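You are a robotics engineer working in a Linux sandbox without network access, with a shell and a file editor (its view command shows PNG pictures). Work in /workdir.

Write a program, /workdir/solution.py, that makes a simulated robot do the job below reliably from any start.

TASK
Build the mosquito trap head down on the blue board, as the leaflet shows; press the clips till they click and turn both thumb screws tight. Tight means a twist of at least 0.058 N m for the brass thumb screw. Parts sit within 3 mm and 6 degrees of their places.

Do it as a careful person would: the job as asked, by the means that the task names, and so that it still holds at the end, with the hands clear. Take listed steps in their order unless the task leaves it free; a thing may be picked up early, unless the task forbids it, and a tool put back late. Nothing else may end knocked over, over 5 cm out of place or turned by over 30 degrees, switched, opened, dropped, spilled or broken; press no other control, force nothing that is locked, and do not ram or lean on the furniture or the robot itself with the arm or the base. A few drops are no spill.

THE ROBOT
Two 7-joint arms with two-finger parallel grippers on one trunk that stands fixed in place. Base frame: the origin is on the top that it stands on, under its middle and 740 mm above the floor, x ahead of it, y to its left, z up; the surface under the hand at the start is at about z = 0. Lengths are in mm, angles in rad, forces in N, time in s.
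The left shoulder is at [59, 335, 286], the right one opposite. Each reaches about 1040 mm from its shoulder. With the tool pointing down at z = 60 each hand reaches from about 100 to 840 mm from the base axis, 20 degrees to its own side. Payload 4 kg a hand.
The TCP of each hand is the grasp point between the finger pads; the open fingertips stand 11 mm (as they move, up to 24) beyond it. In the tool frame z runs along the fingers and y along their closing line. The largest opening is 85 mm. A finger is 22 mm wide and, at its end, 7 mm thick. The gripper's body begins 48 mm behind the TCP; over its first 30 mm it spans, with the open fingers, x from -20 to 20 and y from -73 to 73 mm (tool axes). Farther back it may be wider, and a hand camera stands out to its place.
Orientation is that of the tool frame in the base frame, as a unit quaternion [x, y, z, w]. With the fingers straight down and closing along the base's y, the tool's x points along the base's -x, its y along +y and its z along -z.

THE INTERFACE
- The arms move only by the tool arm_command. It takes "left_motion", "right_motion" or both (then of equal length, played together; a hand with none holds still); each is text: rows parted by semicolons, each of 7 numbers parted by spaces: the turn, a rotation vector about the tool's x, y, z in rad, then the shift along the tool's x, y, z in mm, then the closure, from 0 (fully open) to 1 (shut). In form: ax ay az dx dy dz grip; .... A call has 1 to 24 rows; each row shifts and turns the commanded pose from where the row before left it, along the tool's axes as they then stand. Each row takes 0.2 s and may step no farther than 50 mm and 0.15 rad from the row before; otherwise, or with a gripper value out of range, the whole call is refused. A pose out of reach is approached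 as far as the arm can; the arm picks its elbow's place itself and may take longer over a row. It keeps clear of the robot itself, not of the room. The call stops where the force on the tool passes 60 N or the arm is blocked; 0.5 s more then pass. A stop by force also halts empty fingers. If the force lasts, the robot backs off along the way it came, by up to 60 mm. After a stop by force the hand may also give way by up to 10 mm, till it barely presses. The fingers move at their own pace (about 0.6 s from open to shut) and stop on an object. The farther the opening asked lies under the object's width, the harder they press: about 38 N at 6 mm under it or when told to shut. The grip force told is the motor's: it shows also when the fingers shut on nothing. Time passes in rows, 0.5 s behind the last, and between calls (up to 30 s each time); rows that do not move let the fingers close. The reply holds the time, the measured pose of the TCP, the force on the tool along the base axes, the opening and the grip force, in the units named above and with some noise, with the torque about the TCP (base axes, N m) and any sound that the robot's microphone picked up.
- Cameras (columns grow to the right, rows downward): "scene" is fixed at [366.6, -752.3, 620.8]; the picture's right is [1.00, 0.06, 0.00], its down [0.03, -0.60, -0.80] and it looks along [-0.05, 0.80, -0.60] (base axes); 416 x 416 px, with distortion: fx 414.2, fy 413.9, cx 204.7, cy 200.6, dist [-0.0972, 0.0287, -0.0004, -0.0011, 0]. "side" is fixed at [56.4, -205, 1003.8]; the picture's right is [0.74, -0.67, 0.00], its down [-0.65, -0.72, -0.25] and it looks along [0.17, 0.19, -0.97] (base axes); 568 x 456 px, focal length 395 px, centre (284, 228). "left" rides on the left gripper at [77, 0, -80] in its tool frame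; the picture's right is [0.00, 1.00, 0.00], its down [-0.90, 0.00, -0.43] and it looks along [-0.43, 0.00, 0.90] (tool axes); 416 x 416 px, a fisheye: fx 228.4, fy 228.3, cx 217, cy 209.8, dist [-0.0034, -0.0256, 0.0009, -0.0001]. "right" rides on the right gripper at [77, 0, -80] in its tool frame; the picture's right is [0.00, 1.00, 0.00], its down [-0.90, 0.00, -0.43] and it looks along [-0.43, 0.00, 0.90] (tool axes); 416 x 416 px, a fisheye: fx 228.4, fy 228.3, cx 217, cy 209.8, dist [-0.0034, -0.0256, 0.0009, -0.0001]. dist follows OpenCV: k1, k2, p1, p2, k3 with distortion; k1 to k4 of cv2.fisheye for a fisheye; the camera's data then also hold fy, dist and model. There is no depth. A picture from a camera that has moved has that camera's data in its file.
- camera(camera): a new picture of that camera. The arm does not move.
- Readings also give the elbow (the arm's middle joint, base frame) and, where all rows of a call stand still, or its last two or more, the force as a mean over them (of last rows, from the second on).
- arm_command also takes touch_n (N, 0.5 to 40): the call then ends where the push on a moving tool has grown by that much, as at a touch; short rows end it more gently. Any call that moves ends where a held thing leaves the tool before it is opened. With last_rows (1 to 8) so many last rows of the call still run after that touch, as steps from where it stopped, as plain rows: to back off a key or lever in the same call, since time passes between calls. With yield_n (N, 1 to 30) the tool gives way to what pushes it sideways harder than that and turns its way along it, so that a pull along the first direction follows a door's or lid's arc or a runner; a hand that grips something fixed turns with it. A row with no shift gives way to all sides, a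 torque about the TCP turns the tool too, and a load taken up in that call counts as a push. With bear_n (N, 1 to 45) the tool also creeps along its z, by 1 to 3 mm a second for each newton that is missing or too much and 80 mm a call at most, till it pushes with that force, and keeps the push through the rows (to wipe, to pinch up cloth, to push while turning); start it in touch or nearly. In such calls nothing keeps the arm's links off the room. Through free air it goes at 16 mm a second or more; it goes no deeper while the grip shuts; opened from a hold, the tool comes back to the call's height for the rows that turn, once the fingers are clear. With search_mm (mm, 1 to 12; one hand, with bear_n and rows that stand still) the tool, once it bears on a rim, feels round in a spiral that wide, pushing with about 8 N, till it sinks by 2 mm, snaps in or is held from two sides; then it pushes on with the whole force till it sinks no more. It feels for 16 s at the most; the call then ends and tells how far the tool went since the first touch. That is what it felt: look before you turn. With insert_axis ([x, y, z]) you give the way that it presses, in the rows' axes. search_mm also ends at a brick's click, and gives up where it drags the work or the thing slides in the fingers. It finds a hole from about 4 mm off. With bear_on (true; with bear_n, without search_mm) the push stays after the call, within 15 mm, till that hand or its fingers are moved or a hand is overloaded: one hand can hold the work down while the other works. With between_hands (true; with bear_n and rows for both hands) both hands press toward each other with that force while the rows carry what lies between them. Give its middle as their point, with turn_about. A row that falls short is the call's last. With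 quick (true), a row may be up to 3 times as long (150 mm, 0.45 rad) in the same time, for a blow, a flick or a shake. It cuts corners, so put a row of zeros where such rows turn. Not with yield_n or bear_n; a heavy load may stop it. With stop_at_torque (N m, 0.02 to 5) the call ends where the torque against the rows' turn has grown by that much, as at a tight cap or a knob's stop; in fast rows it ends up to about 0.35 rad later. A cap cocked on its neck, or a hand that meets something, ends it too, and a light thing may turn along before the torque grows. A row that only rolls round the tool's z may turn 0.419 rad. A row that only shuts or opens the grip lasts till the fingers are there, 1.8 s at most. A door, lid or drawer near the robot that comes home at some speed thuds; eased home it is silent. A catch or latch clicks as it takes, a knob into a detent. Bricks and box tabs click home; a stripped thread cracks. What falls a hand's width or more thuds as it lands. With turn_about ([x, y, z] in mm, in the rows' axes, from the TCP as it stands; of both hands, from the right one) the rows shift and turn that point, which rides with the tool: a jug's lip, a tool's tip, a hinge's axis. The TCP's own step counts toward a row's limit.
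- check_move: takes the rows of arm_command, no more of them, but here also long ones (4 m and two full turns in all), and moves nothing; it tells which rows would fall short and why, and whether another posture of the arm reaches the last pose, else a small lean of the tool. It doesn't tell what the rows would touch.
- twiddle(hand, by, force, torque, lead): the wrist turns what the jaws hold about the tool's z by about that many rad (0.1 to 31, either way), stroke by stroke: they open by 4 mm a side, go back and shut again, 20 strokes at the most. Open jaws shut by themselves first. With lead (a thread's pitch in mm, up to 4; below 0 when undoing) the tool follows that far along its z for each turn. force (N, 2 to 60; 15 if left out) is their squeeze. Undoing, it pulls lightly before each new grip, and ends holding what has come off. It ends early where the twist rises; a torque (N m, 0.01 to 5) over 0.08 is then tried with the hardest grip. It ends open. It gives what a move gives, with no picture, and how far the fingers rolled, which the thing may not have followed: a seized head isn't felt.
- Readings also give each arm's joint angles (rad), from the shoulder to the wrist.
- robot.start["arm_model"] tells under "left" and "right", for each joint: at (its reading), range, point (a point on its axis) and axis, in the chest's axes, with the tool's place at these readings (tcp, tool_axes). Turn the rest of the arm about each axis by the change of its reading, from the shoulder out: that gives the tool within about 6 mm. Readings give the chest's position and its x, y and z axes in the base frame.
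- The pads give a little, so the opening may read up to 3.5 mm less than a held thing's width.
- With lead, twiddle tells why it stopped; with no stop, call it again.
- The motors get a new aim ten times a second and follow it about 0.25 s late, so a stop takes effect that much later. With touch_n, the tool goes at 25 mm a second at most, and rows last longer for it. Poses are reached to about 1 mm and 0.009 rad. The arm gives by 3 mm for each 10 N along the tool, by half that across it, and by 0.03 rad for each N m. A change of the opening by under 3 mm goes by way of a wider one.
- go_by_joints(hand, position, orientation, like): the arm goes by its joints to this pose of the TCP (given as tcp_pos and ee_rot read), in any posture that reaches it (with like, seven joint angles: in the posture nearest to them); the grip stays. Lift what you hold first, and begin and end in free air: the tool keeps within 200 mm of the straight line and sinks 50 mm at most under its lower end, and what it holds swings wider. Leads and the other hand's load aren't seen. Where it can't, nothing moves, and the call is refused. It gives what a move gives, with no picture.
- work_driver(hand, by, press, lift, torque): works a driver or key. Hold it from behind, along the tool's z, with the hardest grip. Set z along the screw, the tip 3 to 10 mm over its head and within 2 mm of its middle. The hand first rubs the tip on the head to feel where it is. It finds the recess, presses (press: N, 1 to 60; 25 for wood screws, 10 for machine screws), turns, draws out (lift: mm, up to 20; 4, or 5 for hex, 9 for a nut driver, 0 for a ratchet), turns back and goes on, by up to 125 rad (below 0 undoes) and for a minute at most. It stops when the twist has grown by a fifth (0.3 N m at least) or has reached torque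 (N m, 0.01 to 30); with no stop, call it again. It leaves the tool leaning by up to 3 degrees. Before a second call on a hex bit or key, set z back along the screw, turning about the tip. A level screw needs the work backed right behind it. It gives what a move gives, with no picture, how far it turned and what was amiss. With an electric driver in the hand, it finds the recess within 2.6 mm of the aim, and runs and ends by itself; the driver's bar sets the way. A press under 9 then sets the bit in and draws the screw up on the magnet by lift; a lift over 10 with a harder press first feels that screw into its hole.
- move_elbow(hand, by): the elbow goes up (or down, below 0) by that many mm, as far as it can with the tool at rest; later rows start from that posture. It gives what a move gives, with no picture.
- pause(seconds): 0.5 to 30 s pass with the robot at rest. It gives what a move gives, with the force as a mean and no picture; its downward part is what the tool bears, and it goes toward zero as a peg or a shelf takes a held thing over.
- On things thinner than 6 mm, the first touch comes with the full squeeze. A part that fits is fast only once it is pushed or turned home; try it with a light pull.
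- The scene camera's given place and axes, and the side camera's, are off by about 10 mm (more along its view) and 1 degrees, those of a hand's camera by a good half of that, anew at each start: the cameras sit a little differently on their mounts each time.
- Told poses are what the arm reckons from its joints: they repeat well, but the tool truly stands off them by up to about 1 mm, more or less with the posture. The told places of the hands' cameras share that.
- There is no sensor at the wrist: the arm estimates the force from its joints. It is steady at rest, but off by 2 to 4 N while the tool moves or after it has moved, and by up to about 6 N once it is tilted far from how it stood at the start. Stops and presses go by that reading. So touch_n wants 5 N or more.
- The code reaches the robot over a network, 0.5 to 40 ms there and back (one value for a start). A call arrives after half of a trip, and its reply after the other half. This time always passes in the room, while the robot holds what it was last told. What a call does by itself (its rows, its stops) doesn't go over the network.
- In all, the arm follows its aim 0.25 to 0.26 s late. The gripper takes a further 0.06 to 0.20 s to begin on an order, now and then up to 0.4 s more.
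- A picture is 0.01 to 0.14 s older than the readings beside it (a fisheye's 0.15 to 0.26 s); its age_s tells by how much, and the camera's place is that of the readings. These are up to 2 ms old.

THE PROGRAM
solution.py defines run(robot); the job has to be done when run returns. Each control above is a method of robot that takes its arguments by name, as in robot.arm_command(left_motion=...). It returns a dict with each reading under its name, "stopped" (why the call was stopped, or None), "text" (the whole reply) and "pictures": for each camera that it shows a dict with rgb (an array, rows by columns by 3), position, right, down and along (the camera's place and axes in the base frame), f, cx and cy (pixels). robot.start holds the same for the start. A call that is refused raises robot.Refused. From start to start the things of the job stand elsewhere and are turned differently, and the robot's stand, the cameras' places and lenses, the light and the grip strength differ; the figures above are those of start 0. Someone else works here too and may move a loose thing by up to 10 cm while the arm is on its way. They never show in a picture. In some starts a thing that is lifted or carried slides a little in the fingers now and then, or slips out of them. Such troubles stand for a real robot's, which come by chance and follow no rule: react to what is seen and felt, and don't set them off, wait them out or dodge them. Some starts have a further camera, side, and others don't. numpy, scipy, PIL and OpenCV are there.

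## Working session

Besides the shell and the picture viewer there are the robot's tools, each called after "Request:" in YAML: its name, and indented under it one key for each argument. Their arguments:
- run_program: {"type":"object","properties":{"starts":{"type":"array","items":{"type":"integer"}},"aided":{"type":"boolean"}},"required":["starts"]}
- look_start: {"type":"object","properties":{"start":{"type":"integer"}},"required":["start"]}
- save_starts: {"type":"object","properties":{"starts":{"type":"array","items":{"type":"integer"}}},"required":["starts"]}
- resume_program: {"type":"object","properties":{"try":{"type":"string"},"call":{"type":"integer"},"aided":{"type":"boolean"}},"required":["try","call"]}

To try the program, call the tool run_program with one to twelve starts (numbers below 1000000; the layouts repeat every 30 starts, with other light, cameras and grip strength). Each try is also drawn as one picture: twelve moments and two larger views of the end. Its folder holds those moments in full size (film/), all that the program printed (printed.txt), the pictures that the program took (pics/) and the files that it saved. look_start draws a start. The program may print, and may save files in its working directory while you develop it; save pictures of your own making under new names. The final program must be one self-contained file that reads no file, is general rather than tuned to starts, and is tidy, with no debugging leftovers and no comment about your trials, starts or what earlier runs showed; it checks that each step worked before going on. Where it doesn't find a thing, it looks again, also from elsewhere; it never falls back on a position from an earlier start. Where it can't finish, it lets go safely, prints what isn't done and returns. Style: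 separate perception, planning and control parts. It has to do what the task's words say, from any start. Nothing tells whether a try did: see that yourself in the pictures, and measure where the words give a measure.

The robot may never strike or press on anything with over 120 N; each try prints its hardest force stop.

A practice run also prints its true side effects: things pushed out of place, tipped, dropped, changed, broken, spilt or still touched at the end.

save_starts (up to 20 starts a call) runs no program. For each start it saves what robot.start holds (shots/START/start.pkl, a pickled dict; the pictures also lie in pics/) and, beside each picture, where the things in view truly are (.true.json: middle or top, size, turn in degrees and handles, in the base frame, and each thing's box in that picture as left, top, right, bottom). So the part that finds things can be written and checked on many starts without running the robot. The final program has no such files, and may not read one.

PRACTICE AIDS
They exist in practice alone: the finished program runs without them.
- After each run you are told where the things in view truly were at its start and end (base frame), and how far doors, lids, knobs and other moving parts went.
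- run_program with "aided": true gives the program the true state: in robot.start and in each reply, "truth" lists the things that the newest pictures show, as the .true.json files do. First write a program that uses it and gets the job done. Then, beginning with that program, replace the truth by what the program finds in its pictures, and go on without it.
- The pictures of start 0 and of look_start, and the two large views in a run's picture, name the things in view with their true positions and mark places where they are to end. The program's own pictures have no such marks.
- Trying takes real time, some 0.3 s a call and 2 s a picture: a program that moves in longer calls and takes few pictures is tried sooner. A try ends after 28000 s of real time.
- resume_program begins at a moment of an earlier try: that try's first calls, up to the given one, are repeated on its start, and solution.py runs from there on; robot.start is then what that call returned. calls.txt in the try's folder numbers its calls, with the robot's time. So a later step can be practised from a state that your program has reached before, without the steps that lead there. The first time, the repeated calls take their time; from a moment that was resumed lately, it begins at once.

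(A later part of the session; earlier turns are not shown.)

```bash
cd /workdir; wc -l src/*; cat src/a_geometry.py src/b_models.py
```

```text
  247 src/a_geometry.py
  179 src/b_models.py
  526 src/c_perception.py
  239 src/d_planning.py
  185 src/e_control.py
  328 src/f_job.py
 1704 total
"""Builds the mosquito trap head down on the blue board.

The file has four parts: the models of the trap and the gripper, perception (finding and
measuring the models in the hand cameras' pictures), planning (grasps and routes) and control
(the arms and the steps of the job). Lengths are in mm; poses are 4 x 4 matrices.
"""
import re
from contextlib import suppress
from copy import copy
from dataclasses import dataclass, replace
from functools import cached_property
from itertools import islice, product
from operator import itemgetter

import cv2
import numpy as np
from scipy.spatial.transform import Rotation


# ======================================================================================
# Geometry
# ======================================================================================

def pose(x=0.0, y=0.0, z=0.0, yaw=0.0, pitch=0.0, roll=0.0):
    """A pose from a place and turns (degrees) about z, then y, then x."""
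    matrix = np.eye(4)
    matrix[:3, :3] = Rotation.from_euler("ZYX", [yaw, pitch, roll], degrees=True).as_matrix()
    matrix[:3, 3] = x, y, z
    return matrix


def nudge(steps):
    """The poses of small steps, each a shift and a rotation vector in degrees."""
    steps = np.asarray(steps, float)
    matrices = np.tile(np.eye(4), (*steps.shape[:-1], 1, 1))
    matrices[..., :3, :3] = Rotation.from_rotvec(np.radians(steps[..., 3:])).as_matrix()
    matrices[..., :3, 3] = steps[..., :3]
    return matrices


def apply(matrix, points):
    return np.asarray(points, float) @ matrix[:3, :3].T + matrix[:3, 3]


def unit(vectors):
    return vectors / (np.linalg.norm(vectors, axis=-1, keepdims=True) + 1e-9)


def yaw_of(matrix):
    return np.degrees(np.arctan2(matrix[..., 1, 0], matrix[..., 0, 0]))


def tilt_of(matrix):
    return np.degrees(np.arccos(np.clip(matrix[2, 2], -1, 1)))


def wrap(angle, period=360):
    return (angle + period / 2) % period - period / 2


inverse = np.linalg.inv


def round_(radius):
    return radius, radius, radius


def outside(section, points):
    """Signed distance of points in the plane from a rounded rectangle."""
    section = np.asarray(section)
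    over = np.abs(points) - section[..., :2] + section[..., 2:]
    return (np.linalg.norm(np.maximum(over, 0), axis=-1) + np.minimum(over.max(-1), 0)
            - section[..., 2])


def contour(section, spacing, turn=30):
    """Points round a rounded rectangle and their outward normals."""
    hx, hy, radius = section
    points, normals = [], []
    count = max(round(90 / turn), round(radius * np.pi / 2 / spacing))
    for k, (depth, width) in enumerate([(hx, hy), (hy, hx)] * 2):
        out = np.array([np.cos(k * np.pi / 2), np.sin(k * np.pi / 2)])
        along = np.array([-out[1], out[0]])
        flat = round(2 * (width - radius) / spacing)
        for share in (np.arange(flat) + 0.5) / max(flat, 1) * 2 - 1:
            points.append(out * depth + along * share * (width - radius))
            normals.append(out)
        for angle in (np.arange(count) + 0.5) / count * np.pi / 2:
            normal = out * np.cos(angle) + along * np.sin(angle)
            points.append(out * (depth - radius) + along * (width - radius) + normal * radius)
            normals.append(normal)
    return np.array(points), np.array(normals)


def lifted(points, z):
    return np.column_stack([points, np.full(len(points), z)])


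@dataclass(frozen=True)
class Solid:
    """An upright prism on a rounded rectangle, which may be hollow or narrow upward."""
    section: tuple                      # half length, half width, corner radius
    heights: tuple
    paint: str = ""
    at: tuple = (0.0, 0.0)
    bore: tuple = None                  # the section of a hole right through it
    top: tuple = None                   # the section at its top, where that differs
    domed: bool = False
    edges: str = "top bottom side"      # those that show in pictures

    def level(self, section, share):
        """The section, or the bore, at a share of the height."""
        change = np.subtract(self.top or self.section, self.section)
        return section + change * np.asarray(share)[..., None] ** (3 if self.domed else 1)

    def ends(self):
        return np.vstack([lifted(contour(self.level(self.section, share), 25, 45)[0] + self.at, z)
                          for share, z in enumerate(self.heights)])

    def rims(self, spacing):
        rims = []
        for share, name in enumerate(("bottom", "top")):
            for section in (self.section, self.bore):
                if section and name in self.edges:
                    points, normals = contour(self.level(section, share), spacing,
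                                              30 if section[2] > 1 else 360)
                    rims.append(np.hstack([lifted(points + self.at, self.heights[share]),
                                           lifted(normals[:, ::-1] * [-1, 1], 0)]))
        return rims

    def sides(self, spacing):
        low, high = self.heights
        count = max(1, round((high - low) / spacing)) if "side" in self.edges else 0
        sides = []
        for share in (np.arange(count) + 0.5) / max(count, 1):
            points, normals = contour(self.level(self.section, share), np.inf, 7)
            above = contour(self.level(self.section, share + 0.01), np.inf, 7)[0]
            slope = ((points - above) * normals).sum(1) / (0.01 * (high - low))
            sides.append(np.hstack([lifted(points + self.at, low + share * (high - low)),
                                    unit(lifted(normals, slope))]))
        return sides

    def spots(self, spacing):
        low, high = self.heights
        spots = []
        for share, scale in ((0, 0.45), (0, 0.8), (0.5, 1), (1, 0.8), (1, 0.45)):
            points = contour(self.level(self.section, share), 3 * spacing, 45)[0] * scale
            if self.bore and scale < 1:
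                points = points[outside(self.bore, points) > 2]
            if scale < 1 or high - low > 5:
                spots.append(lifted(points + self.at, low + share * (high - low)))
        if self.bore:
            spots.append(lifted(contour(self.level(self.bore, 0.6), 3 * spacing, 45)[0] + self.at,
                                low + 0.6 * (high - low)))
        return np.vstack(spots)

    def distance(self, points):
        low, high = self.heights
        flat, z = points[:, :2] - self.at, points[:, 2]
        shares = np.clip((z - low) / (high - low), 0, 1)
        sideways = outside(self.level(self.section, shares), flat)
        if self.bore:
            sideways = np.maximum(sideways, -outside(self.level(self.bore, shares), flat))
        return np.maximum(sideways, np.maximum(low - z, z - high))

    def hides(self, points, eye):
        low, high = self.heights
        middle = np.array([*self.at, (low + high) / 2])
        half = np.array([*self.section[:2], (high - low) / 2]) - 0.1
        rays = eye - points + 1e-9
        ends = (middle - half - points) / rays, (middle + half - points) / rays
        enter, leave = np.maximum(np.minimum(*ends).max(1), 0), np.maximum(*ends).min(1)
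        met = enter < leave
        if met.any():
            along = np.linspace(enter[met], leave[met], 7, axis=1)[..., None]
            path = points[met, None] + along * rays[met, None] - middle
            shares = path[..., 2] / (high - low) + 0.5
            hit = outside(self.level(self.section, shares), path[..., :2]).min(1) < -0.3
            if self.bore:
                hit &= outside(self.level(self.bore, shares), path[..., :2]).max(1) > 0.3
            met[met] = hit
        return met


class Shape:
    """A rigid thing: its solids with their poses, and samples of its rims, sides and faces.

    Rims are points with tangents, sides points with normals, spots points with a paint.
    """

    def __init__(self, *solids, lines=(), spacing=4.0):
        self.solids = [(solid, np.eye(4)) for solid in solids]
        rims, sides, spots, paints = [np.zeros((0, 6))], [np.zeros((0, 6))], [np.zeros((0, 3))], []
        for line in lines:
            for start, end in zip(line, line[1:]):
                shares = np.linspace(0.2, 0.8, 3 + int(np.linalg.norm(end - start) / spacing))
                rims += [[*(start + share * (end - start)), *unit(end - start)] for share in shares]
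        for solid in solids:
            rims += solid.rims(spacing)
            sides += solid.sides(spacing)
            if solid.paint:
                spots.append(solid.spots(spacing))
                paints += [solid.paint] * len(spots[-1])
        self.rims, self.sides, self.spots = map(np.vstack, (rims, sides, spots))
        self.paints = np.array(paints, str)

    @classmethod
    def joined(cls, *things):
        """One shape made of several, each given with its pose."""
        whole = cls()
        for shape, where in things:
            whole.solids += [(solid, where @ own) for solid, own in shape.solids]
            for name in ("rims", "sides"):
                points, vectors = np.hsplit(getattr(shape, name), 2)
                placed = np.hstack([apply(where, points), vectors @ where[:3, :3].T])
                setattr(whole, name, np.vstack([getattr(whole, name), placed]))
            whole.spots = np.vstack([whole.spots, apply(where, shape.spots)])
            whole.paints = np.concatenate([whole.paints, shape.paints])
        return whole

    @cached_property
    def hull(self):
        """Points round the ends of all its solids."""
        return np.vstack([apply(where, solid.ends()) for solid, where in self.solids])

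    def hides(self, points, eye):
        """Which of the points the shape hides from the eye (all in the shape's frame)."""
        hidden = np.zeros(len(points), bool)
        for solid, where in self.solids:
            turn, origin = where[:3, :3], where[:3, 3]
            hidden[~hidden] = solid.hides((points[~hidden] - origin) @ turn, (eye - origin) @ turn)
        return hidden

    def distance(self, points):
        """How far the points lie outside the shape; below zero inside it."""
        return np.min([solid.distance((points - where[:3, 3]) @ where[:3, :3])
                       for solid, where in self.solids], axis=0)

    def edges(self, eye):
        """Points on the rims and on the outline seen from the eye, with their tangents."""
        sight = unit(eye - self.sides[:, :3])
        grazed = np.abs((sight * self.sides[:, 3:]).sum(1)) < 0.061
        tangents = unit(np.cross(self.sides[grazed, 3:], sight[grazed]))
        return (np.vstack([self.rims[:, :3], self.sides[grazed, :3]]),
                np.vstack([self.rims[:, 3:], tangents]))


# ======================================================================================
# The trap's parts and the gripper
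# ======================================================================================

SQUARE = (55, 55, 18)
SQUARE_BORE = (52.5, 52.5, 15.5)
SCREW_HOLES = ((-41, -41), (41, 41))
STUDS = ((-37, -37), (-37, 37), (37, -37), (37, 37))
SOCKETS = ((0, -46), (0, 46))

HEAD = Shape(
    Solid(SQUARE, (0, 4), edges=""),
    Solid(SQUARE, (4, 24), bore=round_(31.6), edges=""),
    Solid(round_(36.8), (23, 24), bore=round_(31.6), edges="top"),
    Solid(SQUARE, (24, 28.7), "white", bore=round_(36.8), edges="top"),
    *[Solid((25, 4, 1), (28.7, 39), at=at, top=(23, 3.5, 1), edges="top") for at in SOCKETS])
CELL_AXIS = pose(y=0.5, z=9, roll=90)
CELL = Shape.joined((Shape(
    Solid(round_(9), (-17, 10.7), edges="bottom side"),
    Solid(round_(9), (10.7, 16.6), "red"), spacing=2.5), CELL_AXIS))
DISC = Shape(
    Solid(round_(36), (0, 1.7), "green", bore=round_(22), edges=""),
    Solid(round_(36), (0, 1.7), edges="top"),
    Solid(round_(19.2), (1.7, 6.7), bore=round_(16.3), edges="top"),
    Solid(round_(10.6), (1.7, 20), edges="top"))
DOME = Shape(
    Solid(round_(22), (0, 11.7), "purple", edges="bottom side"),
    Solid(round_(22), (11.7, 21.4), "purple", top=round_(19.1), domed=True, edges="top side"),
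    Solid(round_(19.1), (21.4, 26), "purple", top=round_(6), edges=""), spacing=2.5)
POST = Shape(
    Solid((30, 7, 3), (0, 36), "white", bore=(27.2, 4.3, 0.5), top=(24, 7, 3)), spacing=3)
HOUSING = Shape(
    Solid(SQUARE, (8, 12.2), "white", edges="bottom"),
    Solid(SQUARE, (12.2, 38), "white", bore=SQUARE_BORE, edges="top side"),
    Solid(round_(24), (12, 12.2), edges="top"),
    *[Solid(round_(6), (12.2, 37), at=at, bore=round_(2.5), edges="top") for at in SCREW_HOLES],
    *[Solid((27, 4, 1), (0, 8), at=at, edges="") for at in SOCKETS])
FAN = Shape(
    Solid((25, 25, 3), (0, 15), "black", bore=round_(23.7)),
    Solid(round_(9), (0, 15), "black", edges="top"), spacing=3)
COVER = Shape(
    Solid((52, 52, 15), (4, 10), edges=""),
    Solid(SQUARE, (10, 12.4), "white", edges="top"),
    Solid(round_(27.3), (12.4, 37.5), top=round_(15), edges="bottom side"),
    Solid(round_(15), (37.5, 55.7), "white", edges="top side"),
    *[Solid(round_(2.5), (12, 12.4), at=at, edges="top") for at in SCREW_HOLES])
SCREW = Shape(
    Solid(round_(1.8), (0, 10.2), edges="bottom side"),
    Solid(round_(5.1), (10.2, 13), edges="bottom side"),
    Solid(round_(3), (13, 21), edges="side"),
    Solid(round_(6.9), (21, 34), "brass"), spacing=2)
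CAGE = Shape(Solid(SQUARE, (0, 58), "grey", bore=SQUARE_BORE))
PLATE = Shape(
    Solid((52, 52, 15), (0, 5), edges=""),
    Solid(SQUARE, (5, 8), "white", edges="top"),
    Solid(round_(17.8), (8, 18.4), "white"),
    *[Solid(round_(2.3), (8, 12.8), at=at, edges="top side") for at in STUDS])
FOOT = Shape(
    Solid(round_(7.9), (0, 11.5), "black"),
    Solid(round_(7.9), (11.5, 13), "black", top=round_(6), edges=""), spacing=2)

WALL_PINCHES = ((0, -53.75, 0), (0, 53.75, 0), (-53.75, 0, 90), (53.75, 0, 90))
ROUND_PINCHES = tuple((0, 0, yaw) for yaw in range(0, 180, 15))


@dataclass(frozen=True)
class Toppled:
    """How a part lies, and is gripped, when it has fallen over."""
    yaw: float                  # the tool's turn on it
    width: float                # between the pads
    depth: float                # from its axis to the side on which it lies
    low: float                  # the least height on it that the pads may reach


@dataclass(frozen=True, eq=False)
class Part:
    """A kind of part. Its frame is upright as in the trap, with the origin under its middle."""
    name: str
    shape: Shape
    size: tuple                 # half length, half width and height
    period: int                 # the least turn about z after which it is the same; 0 if round
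    width: float = 0.0          # between the pads
    tip: float = 0.0            # height of the fingertips on it
    pinches: tuple = ROUND_PINCHES      # where the pads meet, and the tool's turn there
    count: int = 1
    raised: float = 0.0         # height over the board at which its holder keeps it
    entry: float = 16.0         # height over its seat from which it goes straight down
    gap: float = 2.5            # height over its seat at which it is let go
    spare: float = 14.0         # how far the fingers open to let it go
    button: tuple = None        # where it is pressed to click its clip
    force: float = 12.0         # the most that it is pressed with
    toppled: Toppled = None

    @property
    def rests(self):
        """Its poses on a level surface: upright and, if it topples, upside down and on its side."""
        rests = [pose(z=self.raised)]
        if self.toppled:
            lying = pose(z=-self.size[2] / 2, yaw=-self.toppled.yaw)
            rests += [pose(z=self.size[2], roll=180), pose(z=self.toppled.depth, pitch=-90) @ lying]
        return rests

    def alike(self, where):
        """All poses in which it looks as it does in this one."""
        return [where @ pose(yaw=yaw) for yaw in range(0, 360, self.period or 15)]


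PARTS = {part.name: part for part in (
    Part("head", HEAD, (55, 55, 39), 180),
    Part("cell", CELL, (9, 17, 18), 360, 18, 6, ((0, 0, 90),), entry=25, gap=5, spare=8,
         button=(0, 0, 18), force=15),
    Part("disc", DISC, (36, 36, 20), 0, 22, 9, button=(0, 0, 20.2)),
    Part("dome", DOME, (22, 22, 26), 0, 44, 10, entry=28, button=(0, 0, 26)),
    Part("post", POST, (30, 7, 36), 180, 14, 23, ((0, 0, 0),), count=2, button=(0, 0, 36),
         force=10, toppled=Toppled(90, 55, 7, 11)),
    Part("housing", HOUSING, (55, 55, 38), 180, 2.5, 24, WALL_PINCHES, entry=20,
         button=(0, 0, 12.2)),
    Part("fan", FAN, (25, 25, 15), 90, 50, 5, ((0, 0, 0), (0, 0, 90)), entry=35, spare=8),
    Part("cover", COVER, (55, 55, 56), 180, 30, 42, raised=2, gap=3),
    Part("screw", SCREW, (7, 7, 34), 0, 14, 23, count=2, raised=2, entry=19, gap=4,
         toppled=Toppled(0, 14, 6.9, 12)),
    Part("cage", CAGE, (55, 55, 58), 90, 2.5, 44, WALL_PINCHES, button=(0, -53.75, 58), force=11),
    Part("plate", PLATE, (55, 55, 19), 90, 36, 10.5, button=(0, 0, 19), force=14),
    Part("foot", FOOT, (8, 8, 13), 0, 16, 3.5, count=4, gap=3, button=(0, 0, 13), force=7,
         toppled=Toppled(0, 16, 7.9, -1.5)))}

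# The leaflet's order, with each part's seat in the frame of the head.
SEATS = [(PARTS[name], pose(*at, z)) for name, z, places in (
    ("cell", 4.0, [(0, 0)]), ("disc", 24.1, [(0, 0)]), ("dome", 26.7, [(0, 0)]), ("post", 28.8, SOCKETS),
    ("housing", 57.0, [(0, 0)]), ("fan", 69.2, [(0, 0)]), ("cover", 85.2, [(0, 0)]),
    ("screw", 88.0, SCREW_HOLES), ("cage", 97.8, [(0, 0)]), ("plate", 151.6, [(0, 0)]),
    ("foot", 159.6, STUDS)) for at in places]
PLUS_MARKS = np.array([(-13, -25.5, 4), (0, -25.5, 4), (13, -25.5, 4)])     # red, in the head's well
THREAD_PITCH, THREAD_TURNS = 0.8, 6

BOARD_TOP = 12.0
HOLDER_TOP = BOARD_TOP + 9      # of the wooden strips that hold some of the parts
PAD = 11.0                      # half the width of a finger
CAMERA_IN_TOOL = pose(77, 0, -80, pitch=-25.41) @ pose(yaw=90)


def fingertip(opening):
    """How far the fingertips stand beyond the TCP."""
    return np.sqrt(57.15 ** 2 - (opening / 2 - 4.9) ** 2) - 32.7


def gripper_body(opening):
    """The gripper's bulk in the tool frame."""
    tip, gap = fingertip(opening), opening / 2
    solids = [Solid((13, 30, 0), (-100, -49), edges="")]
    for side in (-1, 1):
        solids += [Solid((half_x, (outer - inner) / 2, 0), heights, at=(0, side * (inner + outer) / 2), edges="")
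                   for half_x, inner, outer, heights in (
                       (11.5, gap - 0.5, gap + 7.5, (tip - 38, tip - 1)),
                       (8, gap + 6, gap + 16, (tip - 38, tip - 10)),
                       (20, 0.75 * gap + 4, 75, (-70, tip - 42)))]
    return Shape(*solids)


def gripper_probes(opening):
    """Points all over the gripper and its camera, to test its clearance."""
    tip, gap = fingertip(opening), opening / 2
    blocks = (((-11, -5, 0, 5, 11), (gap, gap + 7), tip - np.arange(0, 38, 6)),
              ((-7, 0, 7), (gap + 14,), tip - np.arange(13, 38, 8)),
              ((-20, -7, 7, 20), np.arange(0, 74, 12), (-48, -70)),
              ((50, 75, 100), (0, 22), (-68, -95)),
              ((-45, 0, 45), (0, 45), (-100, -160, -220)))
    return np.array([(x, side * y, z) for xs, ys, zs in blocks
                     for x in xs for y in ys for z in zs for side in (-1, 1)], float)


def gripper_outline(opening):
    """The outline of the finger pads and of the palm, as the hand's camera sees it."""
    pad = np.array([(11, 6.5, -11.2), (11, 6.5, -3.2), (11, -0.9, -3.2), (-11, 0.2, 1.6),
                    (-11, -0.1, -37), (-11, 2.4, -37)]) + (0, opening / 2, fingertip(opening))
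    palm = np.array([(12.7, 0, -51.8), (12.7, 7.5, -49.7), (12.7, 14.5, -49.7)])[:3 if opening > 55 else 2]
    return Shape(lines=[line * (1, side, 1) for line in (pad, palm) for side in (-1, 1)])
```

```bash
cd /workdir; cat src/c_perception.py
```

```text
# ======================================================================================
# Perception
# ======================================================================================

EDGE_SLOPE = 7.0        # grey levels per pixel at which an edge counts half
TILE = 48.0             # side of the squares in which the board is searched
SUSPECTED = 0.24        # the grade from which a fit is worth a closer look,
GLIMPSED = 0.25         # from which it is believed between the fingers,
SEEN = 0.34             # where the thing is expected,
FOUND = 0.44            # and anywhere,
CERTAIN = 0.55          # and from which no better one is looked for
SWARM = np.random.default_rng(0).standard_normal((900, 6))

# Ranges of log green, log red/green and log blue/green, each less that of the blue board.
PAINTS = {
    "board": ((-0.8, 0.3), (-0.08, 0.08), (-0.06, 0.06)),
    "white": ((0.05, 1.3), (0.29, 0.44), (-0.34, -0.20)),
    "grey": ((-0.4, 0.55), (0.16, 0.32), (-0.25, -0.11)),
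    "black": ((-3.0, -0.4), (0.1, 0.5), (-0.4, -0.05)),
    "green": ((-0.8, 0.45), (-0.8, 0.2), (-0.9, -0.42)),
    "purple": ((-0.5, 0.5), (0.2, 0.7), (0.0, 0.35)),
    "red": ((-1.6, 0.1), (0.8, 2.5), (-0.5, 0.1)),
    "brass": ((-0.8, 1.0), (0.35, 0.85), (-2.0, -0.82)),
    "wood": ((0.1, 0.8), (0.5, 0.65), (-0.7, -0.52)),
}


def sample(image, pixels):
    """Values of an image at pixels (an array of one or more rows of column, row pairs)."""
    flat = pixels.reshape(-1, pixels.shape[-2], 2).astype(np.float32)
    values = cv2.remap(image, flat, None, cv2.INTER_LINEAR)
    return values.reshape(*pixels.shape[:-1], *image.shape[2:])


def across(gradients, normals):
    """The square of a picture's slope along the normals, less that along the edge."""
    nx, ny = np.moveaxis(normals, -1, 0)
    return gradients[..., 0] * (nx * nx - ny * ny) + gradients[..., 1] * 2 * nx * ny


def thinned(count, most):
    return np.unique(np.linspace(0, count - 1, min(count, most)).astype(int))


class View:
    """A hand camera's picture, with the places of the camera and of what hides things in it."""

    def __init__(self, picture, tcp, opening, mount):
        self.picture, self.opening = picture, opening
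        self.tool = pose(*tcp)
        axes = np.column_stack([picture["right"], picture["down"], picture["along"]])
        self.tool[:3, :3] = Rotation.from_matrix(axes).as_matrix() @ CAMERA_IN_TOOL[:3, :3].T
        self.camera = self.tool @ mount
        self.obstacles = [(gripper_body(opening), self.tool)]
        rgb = picture["rgb"].astype(np.float32)
        fine = cv2.GaussianBlur(cv2.resize(rgb, None, fx=2, fy=2, interpolation=cv2.INTER_CUBIC), (0, 0), 1.0)
        dx, dy = (cv2.Sobel(fine, cv2.CV_32F, k, 1 - k) / 4 for k in (1, 0))
        self.gradients = np.dstack([(dx * dx - dy * dy).mean(2), (2 * dx * dy).mean(2)])
        red, green, blue = np.moveaxis(np.log(cv2.GaussianBlur(rgb, (0, 0), 0.7) + 4), -1, 0)
        colours = np.dstack([green, red - green, blue - green])
        bluish = (red < green - 0.2) & (blue > green + 0.1) & (blue > 3.8)
        self.colours = colours - (np.median(colours[bluish], axis=0) if bluish.sum() > 300
                                  else np.float32([4.6, -0.4, 0.29]))
        self._maps = {}

    def among(self, things):
        """The same view, with more things that hide what lies behind them."""
        view = copy(self)
        view.obstacles = self.obstacles + [(thing.part.shape, thing.pose) for thing in things]
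        return view

    def paint(self, name):
        """How well each pixel matches a paint, from 0 to 1."""
        if name not in self._maps:
            low, high = np.float32(PAINTS[name]).T
            beyond = (self.colours - np.clip(self.colours, low, high)) / np.float32([0.15, 0.05, 0.05])
            self._maps[name] = np.exp(-(beyond ** 2).sum(2))
        return self._maps[name]

    def ridges(self, blur):
        """The picture's edges, with their directions, spread over some pixels."""
        if blur not in self._maps:
            even = self.gradients / (np.linalg.norm(self.gradients, axis=2, keepdims=True)
                                     + 2 * EDGE_SLOPE ** 2)
            even = cv2.resize(even, None, fx=0.5, fy=0.5, interpolation=cv2.INTER_AREA)
            self._maps[blur] = cv2.GaussianBlur(even, (0, 0), blur) * (0.6 + 0.6 * blur)
        return self._maps[blur]

    def project(self, points):
        lens = self.picture
        x, y, z = np.moveaxis(apply(inverse(self.camera), points).astype(np.float32), -1, 0)
        radius = np.hypot(x, y) + 1e-6
        angle = np.minimum(np.arctan2(radius, z), 1.4)
        scale = angle * np.polyval(np.float32([*lens["dist"][::-1], 1]), angle ** 2) / radius
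        return np.stack([lens["cx"] + lens["f"] * x * scale, lens["cy"] + lens["fy"] * y * scale], -1)

    def sees(self, points, *things):
        """Which points are in the picture and hidden neither by obstacles nor by the things."""
        pixels = self.project(points)
        seen = ((pixels > 4) & (pixels < np.array(self.colours.shape[1::-1]) - 5)).all(1)
        for shape, where in (*things, *self.obstacles):
            back = inverse(where)
            seen[seen] = ~shape.hides(apply(back, points[seen]), apply(back, self.camera[:3, 3]))
        return seen

    def faces(self, where):
        """How squarely the camera looks along a pose's z axis, from 0 to 1."""
        return abs(unit(apply(inverse(where), self.camera[:3, 3]))[2])

    def edges(self, shape, where):
        """The visible edge points of a shape, their pixels and their normals in the picture."""
        points, tangents = shape.edges(apply(inverse(where), self.camera[:3, 3]))
        points, tangents = apply(where, points), tangents @ where[:3, :3].T
        seen = np.flatnonzero(self.sees(points, (shape, where)))
        cells = np.floor(self.project(points[seen]) / 2) @ [1, 1000]
        seen = seen[np.sort(np.unique(cells, return_index=True)[1])]
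        pixels = self.project(points[seen])
        along = unit(self.project(points[seen] + 0.3 * tangents[seen]) - pixels)
        return points[seen], pixels, along[:, ::-1] * [1, -1]

    def spots(self, shape, where):
        """The visible painted points of a shape, by paint."""
        points = apply(where, shape.spots)
        seen = self.sees(points, (shape, where))
        return {name: points[seen & (shape.paints == name)] for name in np.unique(shape.paints[seen])}

    def painted(self, shape, where):
        """The share of a shape's visible faces that show its paint."""
        matches = [sample(self.paint(name), self.project(points))
                   for name, points in self.spots(shape, where).items()]
        return np.concatenate(matches).mean() if matches else 0.0

    def scorer(self, shape, where):
        """A function that rates many moves of a shape at once, by the edges and paints they meet."""
        points, _, normals = self.edges(shape, where)
        keep = thinned(len(points), 120)
        spots = {name: each[thinned(len(each), 25)] for name, each in self.spots(shape, where).items()}

        def score(moves, blur):
            def moved(each):
                return self.project(each @ moves[:, :3, :3].transpose(0, 2, 1) + moves[:, None, :3, 3])
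            total = np.zeros(len(moves))
            if len(keep):
                met = across(sample(self.ridges(blur), moved(points[keep])), normals[keep])
                total += np.clip(met, 0, 1).mean(1)
            for name, each in spots.items():
                total += 0.4 / len(spots) * sample(self.paint(name), moved(each)).mean(1)
            return total
        return score

    def crossings(self, pixels, normals, reach=5):
        """The edges met along each normal: their offsets in pixels and their strengths (0 to 1)."""
        offsets = np.arange(-reach, reach + 0.1, 0.5)
        along = pixels[:, None] + offsets[:, None] * normals[:, None]
        slope = np.sqrt(np.maximum(across(sample(self.gradients, 2 * along + 0.5), normals[:, None]), 0))
        before, here, after = slope[:, :-2], slope[:, 1:-1], slope[:, 2:]
        peak = (here > before) & (here >= after)
        shift = np.where(peak, 0.25 * (before - after) / np.minimum(before - 2 * here + after, -1e-6), 0)
        return offsets[1:-1] + shift, peak * here ** 2 / (here ** 2 + EDGE_SLOPE ** 2)


def align(sightings, spread):
    """The small step that lays models on the pictures.

    Each sighting is a view, a shape, the shape's pose and the frame in which the step is made.
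    The spread is the step's expected size along and about that frame's axes. Returns the step,
    and for each of the models' edge points its normal and how well the picture confirms it.
    """
    spread, guess = np.asarray(spread, float), np.zeros(6)
    for stage in range(3):
        rates, crossings, all_normals = [], [], []
        for view, shape, where, frame in sightings:
            moved = frame @ nudge(guess * spread)
            points, pixels, normals = view.edges(shape, moved @ inverse(frame) @ where)
            if len(points):
                probes = frame @ nudge((guess + 0.1 * np.eye(6)) * spread) @ inverse(moved)
                rates.append(np.column_stack([((view.project(apply(probe, points)) - pixels) * normals).sum(1)
                                              for probe in probes]) / 0.1)
                crossings.append(view.crossings(pixels, normals))
                all_normals.append(normals)
        if sum(map(len, rates)) < 8:
            return guess * spread, np.eye(2), np.zeros(2)
        rates = np.vstack(rates)
        if stage == 0:
            guess = _swarm(sightings, spread, np.percentile(np.linalg.norm(rates, axis=1), 80))
        else:
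            guess, weights = _polish(rates, *map(np.vstack, zip(*crossings)), guess)
    return guess * spread, np.vstack(all_normals), weights


def _swarm(sightings, spread, scatter):
    """Tries many steps, in ever narrower swarms round the best ones so far."""
    scorers = [(view.scorer(shape, where), frame) for view, shape, where, frame in sightings]
    leaders, width = np.zeros((1, 6)), 1.3
    while True:
        trials = np.vstack([leaders, np.resize(leaders, SWARM.shape) + width * SWARM])
        blur = min((1, 1.5, 2.5, 4), key=lambda each: abs(each - 0.25 * width * scatter))
        steps = nudge(trials * spread)
        scores = np.mean([score(frame @ steps @ inverse(frame), blur) for score, frame in scorers], axis=0)
        leaders = trials[np.argsort(0.005 * (trials ** 2).sum(1) - scores)[:12]]
        if width * scatter < 2:
            return leaders[0]
        width *= 0.5


def _polish(rates, offsets, strengths, start):
    """Least squares on the edges nearest to the model's, with ever less tolerance."""
    rows, change = np.arange(len(rates)), np.zeros(6)
    for tolerance in (1.5, 1.2, 1.0, 0.8, 0.8, 0.8):
        weights = strengths * np.exp(-0.5 * ((offsets - (rates @ change)[:, None]) / tolerance) ** 2)
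        nearest = weights.argmax(1)
        weights = weights[rows, nearest]
        trust = rates.T * weights / max(0.5, len(rates) / 200)
        change = np.linalg.solve(trust @ rates + np.eye(6), trust @ offsets[rows, nearest] - start)
    return start + change, weights


def calibrate(views):
    """The camera's place on the tool, from the gripper's outline at several openings."""
    sightings = []
    for view in views:
        bare = copy(view)
        bare.obstacles = []
        sightings.append((bare, gripper_outline(view.opening), view.tool, view.camera))
    step, _, weights = align(sightings, (4, 4, 7, 0.35, 0.35, 0.35))
    return inverse(views[0].tool) @ views[0].camera @ inverse(nudge(step)), weights.mean()


@dataclass
class Fit:
    """A pose found for a shape, and how well the picture bears it out (0 to 1)."""
    pose: np.ndarray
    quality: float          # by its edges and its paint
    sureness: float         # the same, with the edges of the least confirmed direction only
    points: int             # the number of edge points in sight


def fit(views, shape, where, spread, frame=None):
    """Refines a shape's pose; the spread is along the frame's axes, or the base's at the pose."""
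    frame = pose(*where[:3, 3]) if frame is None else frame
    step, normals, weights = align([(view, shape, where, frame) for view in views], spread)
    where = frame @ nudge(step) @ inverse(frame) @ where
    shares = (normals @ contour(round_(1), np.inf, 15)[1].T) ** 4
    weakest = (weights @ shares / (shares.sum(0) + 0.5)).min()
    paint = np.mean([view.painted(shape, where) for view in views])
    trust = min(1.0, 0.25 + paint) * min(1.0, len(weights) / len(views) / 15)
    return Fit(where, trust * weights.mean(), trust * weakest, len(weights))


def in_fingers(view, thing, pinch):
    """Measures a held thing, given in the tool frame. It may have slid, but only along the pads."""
    shape, where = thing.part.shape, view.tool @ thing.pose
    small = thing.part.size[0] < 10
    spread = (0.35, 0.35, 1.2, 0.5, 1.0, 1.0) if small else (1.5, 0.4, 1.5, 0.5, 2.0, 2.0)
    pivot = view.tool @ pose(*apply(thing.pose, pinch))
    found = fit([view], shape, where, spread, pivot)
    if found.quality < 0.45:
        slid = fit([view], shape, where, (4, 0.5, 4, 1, 8, 4), pivot)
        slid = fit([view], shape, slid.pose, (1.5, 0.3, 1.5, 0.5, 3, 1.5), pivot)
        found = slid if slid.quality > found.quality + 0.12 else found
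    return Thing(thing.part, inverse(view.tool) @ found.pose) if found.quality > GLIMPSED else thing


def guesses(view, part, places, rest):
    """Rough poses in which a part may lie, best first. The places are the middles of tiles."""
    upright = abs(rest[2, 2]) > 0.99
    radius = max(np.hypot(*part.size[:2]), 0 if upright else part.size[2] / 2)
    period, pace = part.period if upright else 360, min(4.0, radius / 4)
    count = max(1, round(np.radians(period) * radius / 2 / pace))
    offsets = np.arange(-TILE / 2 + pace / 2, TILE / 2, pace)
    moves = nudge([(x, y, 0, 0, 0, 0) for x in offsets for y in offsets])
    rated = [np.zeros((1, 5))]
    for place in places:
        if any(_shows_paint(view, part, pose(*place, yaw) @ rest, moves)
               for yaw in range(0, max(period, 1), 90)):
            for yaw in np.arange(count) * period / count:
                scores = view.scorer(part.shape, pose(*place, yaw) @ rest)(moves, 1.5)
                rated.append(np.column_stack([scores, lifted(moves[:, :3, 3] + place, yaw)]))
    rated = np.vstack(rated)
    while rated[:, 0].max(initial=0) > 0.1:
        best = rated[rated[:, 0].argmax()]
        yield pose(*best[1:]) @ rest
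        rated = rated[(np.linalg.norm(rated[:, 1:4] - best[1:4], axis=1) > 3 * pace)
                      | (np.abs(wrap(rated[:, 4] - best[4], period or 360)) > 25)]


def _shows_paint(view, part, where, moves):
    """Whether enough of the part's paint shows anywhere in a tile."""
    for name, points in view.spots(part.shape, where).items():
        pixels = view.project(points[thinned(len(points), 30)] + moves[:, None, :3, 3])
        if sample(view.paint(name), pixels).mean(1).max() > 0.45:
            return True
    return False


def lattice(low, high, z, step=TILE):
    """The middles of the squares that cover a rectangle."""
    xs, ys = (np.arange(a + step / 2, b + step / 2, step) for a, b in zip(low, high))
    return np.array([(x, y, z) for x in xs for y in ys])


def painted_points(views, name, points):
    """Those of the points that show a paint in any of the views."""
    return points[np.any([view.sees(points) & (sample(view.paint(name), view.project(points)) > 0.5)
                          for view in views], axis=0)]


def find_board(views):
    """The corners (least and greatest x, y) of the blue board."""
    blue = painted_points(views, "board", lattice((50, -700), (900, 700), BOARD_TOP, 8))
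    return np.percentile(blue[:, :2], [0.5, 99.5], axis=0) if len(blue) > 300 else None


def plus_end(view, head):
    """The head's pose, turned so that the red marks in its well lie as in the model."""
    def redness(where):
        return sample(view.colours, view.project(apply(where, PLUS_MARKS)))[:, 1].mean()
    return max((head, head @ pose(yaw=180)), key=redness)


def hole_end(view, foot):
    """A foot's pose, turned over if its end that faces the camera says so. Its hole is darker."""
    height = PARTS["foot"].size[2]
    facing = unit(apply(inverse(foot), view.camera[:3, 3]))[2]
    circle = contour(round_(1), np.inf, 45)[0]
    ring, core = (sample(view.colours, view.project(apply(foot, lifted(
        circle * radius, height * (facing > 0)))))[:, 0] for radius in (5, 0.8))
    if abs(facing) > 0.35 and (np.median(ring) - core.mean() > 0.3) == (facing > 0):
        return foot @ pose(z=height, roll=180)
    return foot


@dataclass(eq=False)
class Thing:
    """A part, or the trap so far, and where it is."""
    part: Part
    pose: np.ndarray

    @property
    def middle(self):
        return apply(self.pose, (0, 0, self.part.size[2] / 2))

    @property
    def upright(self):
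        return tilt_of(self.pose) < 35

    def hull(self):
        return apply(self.pose, self.part.shape.hull)

    def gap_to(self, where):
        """How far it would have to move, at its rim, to take another pose."""
        points = self.part.shape.hull
        return min(np.linalg.norm(apply(each, points) - self.hull(), axis=1).max()
                   for each in self.part.alike(where))

    def settle(self, view, where):
        """Takes a measured pose, the same way round as before and without a tilt that is only noise."""
        if tilt_of(where) < 35:
            turns = wrap(yaw_of(np.array(self.part.alike(where))) - yaw_of(self.pose))
            where = self.part.alike(where)[np.abs(turns).argmin()]
        self.pose = hole_end(view, where) if self.part.name == "foot" else where
        for rest in self.part.rests:
            base = self.pose @ inverse(rest)
            if tilt_of(base) < 2.5:
                self.pose = pose(*base[:3, 3], yaw_of(base)) @ rest


class Scene:
    """What is known to lie where."""

    def __init__(self, board):
        self.board = board
        self.loose = []                     # the things that are not fitted yet
        self.trap = None                    # the head with all that is fitted to it
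        self.fitted = []                    # those things, in the head's frame
        self.holders = np.zeros((0, 3))     # points on low obstacles

    def others(self, thing=None):
        return [other for other in (*self.loose, self.trap) if other and other is not thing]

    def of_kind(self, part):
        return [thing for thing in self.loose if thing.part is part]

    def top(self):
        """The height of the trap, with whatever lies on it."""
        return max(thing.hull()[:, 2].max() for thing in self.others()
                   if np.linalg.norm((thing.middle - self.trap.middle)[:2]) < 80)

    def take_stock(self, views):
        """Lists the upright parts on the board. The best matches claim their places first."""
        matches = []
        for view in views:
            self.note_holders(view)
            for part in PARTS.values():
                rough = guesses(view, part, self._tiles(part, view.tool[:2, 3], 260)[0], part.rests[0])
                matches += [(fit([view], part.shape, where, (2, 2, 0.4, 0.5, 0.5, 4)), part, view)
                            for where in islice(rough, 4 + 3 * part.count)]
        for found, part, view in sorted(matches, key=lambda each: -each[0].quality):
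            thing = Thing(part, found.pose)
            if (found.quality > FOUND and len(self.of_kind(part)) < part.count
                    and self._is_free(view, thing, found.pose)):
                thing.settle(view, found.pose)
                self.loose.append(thing)

    def note_holders(self, view):
        points = lattice(self.board[0] + 25, self.board[1] - 25, HOLDER_TOP, 4)
        near = np.linalg.norm(points - view.camera[:3, 3], axis=1) < 350
        self.note_obstacle(painted_points([view], "wood", points[near]))

    def note_obstacle(self, points):
        self.holders = np.unique(np.vstack([self.holders, points]), axis=0)

    def check(self, view, thing):
        """Whether a thing is seen about where it is thought to be; if so its pose is refined."""
        found = fit([view.among(self.others(thing))], thing.part.shape, thing.pose,
                    (4, 4, 0.7, 0.5, 0.5, 4))
        if found.quality > SEEN:
            thing.settle(view, found.pose)
        return found.quality > SEEN

    def propose(self, view, thing, hints, refuted):
        """The likeliest pose of a thing in a view, away from the refuted places; or None."""
        crowded = view.among(self.others(thing))
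        poses = [where for where in hints if self._shown(crowded, thing, where) > 0.3]
        poses += self._candidates(crowded, thing, view.tool[:2, 3], 260)
        matches = [fit([crowded], thing.part.shape, where, (3, 3, 1.5, 2, 2, 5)) for where in poses]
        for found in sorted(matches, key=lambda each: -each.sureness):
            middle = Thing(thing.part, found.pose).middle
            if found.sureness > SUSPECTED and all(np.linalg.norm(middle - each) > 15 for each in refuted):
                return found.pose
        return None

    def examine(self, views, thing, proposed, hints):
        """Whether two views from close by bear out a proposal, and how the thing really lies."""
        part, seeming = thing.part, Thing(thing.part, proposed)
        views = [view.among(self.others(thing)) for view in views]
        poses = [proposed, *[where for where in hints if seeming.gap_to(where) < 40]]
        for view in views:
            poses += self._candidates(view, thing, seeming.middle[:2], TILE)
        matches = [fit(views, part.shape, where, (2.5, 2.5, 1.5, 1, 1, 5)) for where in poses]
        best = max(matches, key=lambda each: each.sureness)
        if best.sureness < CERTAIN:
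            best = max(best, self._leaning(views, part, best.pose), key=lambda each: each.sureness)
        if part.period == 180 and part.size[0] == part.size[1]:
            turned = fit(views, part.shape, best.pose @ pose(yaw=90), (1, 1, 1, 1, 1, 1))
            best = max(best, turned, key=lambda each: each.quality)
        if best.sureness > FOUND and self._is_free(views[0], thing, best.pose, alike_only=True):
            thing.settle(max(views, key=lambda view: view.faces(best.pose)), best.pose)
            return True
        return False

    def _leaning(self, views, part, where):
        """The best fit of a part that leans on something."""
        level = pose(*Thing(part, where).middle)
        starts = [level @ pose(z=part.size[0] / 3, yaw=way) @ pose(pitch=27) @ pose(yaw=-way)
                  @ inverse(level) @ where for way in range(0, 360, 45)]
        matches = [Fit(each, 0, 0, 0) for each in (where, *starts)]
        for spread, kept in ((8, 9), (5, 3), (2, 2)):
            matches = [fit(views, part.shape, each.pose, [spread] * 6) for each in matches[:kept]]
            matches.sort(key=lambda each: -each.sureness)
        return matches[0]

    def _candidates(self, view, thing, near, reach):
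        """Rough poses of a thing on free ground near a place, for every way in which it may rest."""
        def possible(where):
            return self._is_free(view, thing, where) and self._shown(view, thing, where) > 0.6

        poses = []
        for places, rest in product(self._tiles(thing.part, near, reach), thing.part.rests):
            poses += islice(filter(possible, islice(guesses(view, thing.part, places, rest), 60)), 3)
        return poses

    @staticmethod
    def _shown(view, thing, where):
        """The share of a thing that would be in sight in some pose."""
        return view.sees(apply(pose(z=3) @ where, thing.part.shape.hull)).mean()

    def _tiles(self, part, near, reach):
        """Where to search near a place: on the board, on the trap and on the table round the board."""
        low, high = self.board
        table = lattice(low - 2 * TILE, high + (-TILE, 2 * TILE), 0)
        groups = [lattice(low - 10, high + (-10, 10), BOARD_TOP),
                  table[((table[:, :2] < low) | (table[:, :2] > high)).any(1)]]
        if self.trap and part is not self.trap.part:
            plumb = np.array([(40, 0, z) for z in range(200, 0, -1)])
            deck = plumb[(self.trap.part.shape.distance(plumb) < 0.5).argmax(), 2]
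            groups.insert(1, apply(self.trap.pose, lattice((-TILE, -TILE), (TILE, TILE), deck)))
        return [tiles[np.abs(tiles[:, :2] - near).max(1) < reach] for tiles in groups]

    def _is_free(self, view, thing, where, alike_only=False):
        """Whether nothing else is known to be where a thing seems to be."""
        part, seeming = thing.part, Thing(thing.part, where)
        sight = unit(seeming.middle - view.camera[:3, 3])
        twins = [other.middle for other in self.of_kind(part) if other is not thing]
        twins += [apply(self.trap.pose, other.middle) for other in self.fitted if other.part is part]
        if any(np.linalg.norm(np.cross(twin - seeming.middle, sight)) < 12 for twin in twins):
            return False
        if seeming.middle[0] > self.board[1, 0] + 5:        # the leaflet and its drawings are there
            return False
        return alike_only or seeming.hull()[:, 2].min() > HOLDER_TOP + 8 or all(
            np.linalg.norm((seeming.middle - other.middle)[:2])
            > max(13, min(part.size[:2]) + min(other.part.size[:2]) - 8) for other in self.others(thing))

    def place_trap(self, view, spread=(2.5, 2.5, 0.7, 0.3, 0.3, 2), least=SEEN, points=0):
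        """Whether the trap is seen about where it was; if so its pose is refined."""
        found = fit([view], self.trap.part.shape, self.trap.pose, spread)
        seen = found.quality > least and found.points > points
        if seen:
            self.trap.pose = pose(*found.pose[:2, 3], BOARD_TOP, yaw_of(found.pose))
        return seen

    def is_seated(self, view, part, seat):
        """Whether a part is seen to sit in its seat."""
        expected = self.trap.pose @ seat
        found = fit([view.among([self.trap])], part.shape, expected, (1.5, 1.5, 1.5, 1.5, 1.5, 2))
        error = inverse(expected) @ found.pose
        return found.quality > SEEN and np.abs(error[:3, 3]).max() < 4 and tilt_of(error) < 4

    def join(self, thing, seat):
        """Makes a thing a part of the trap."""
        self.loose.remove(thing)
        self.fitted.append(Thing(thing.part, seat))
        shape = Shape.joined((self.trap.part.shape, np.eye(4)), (thing.part.shape, seat))
        self.trap.part = replace(self.trap.part, shape=shape)
```

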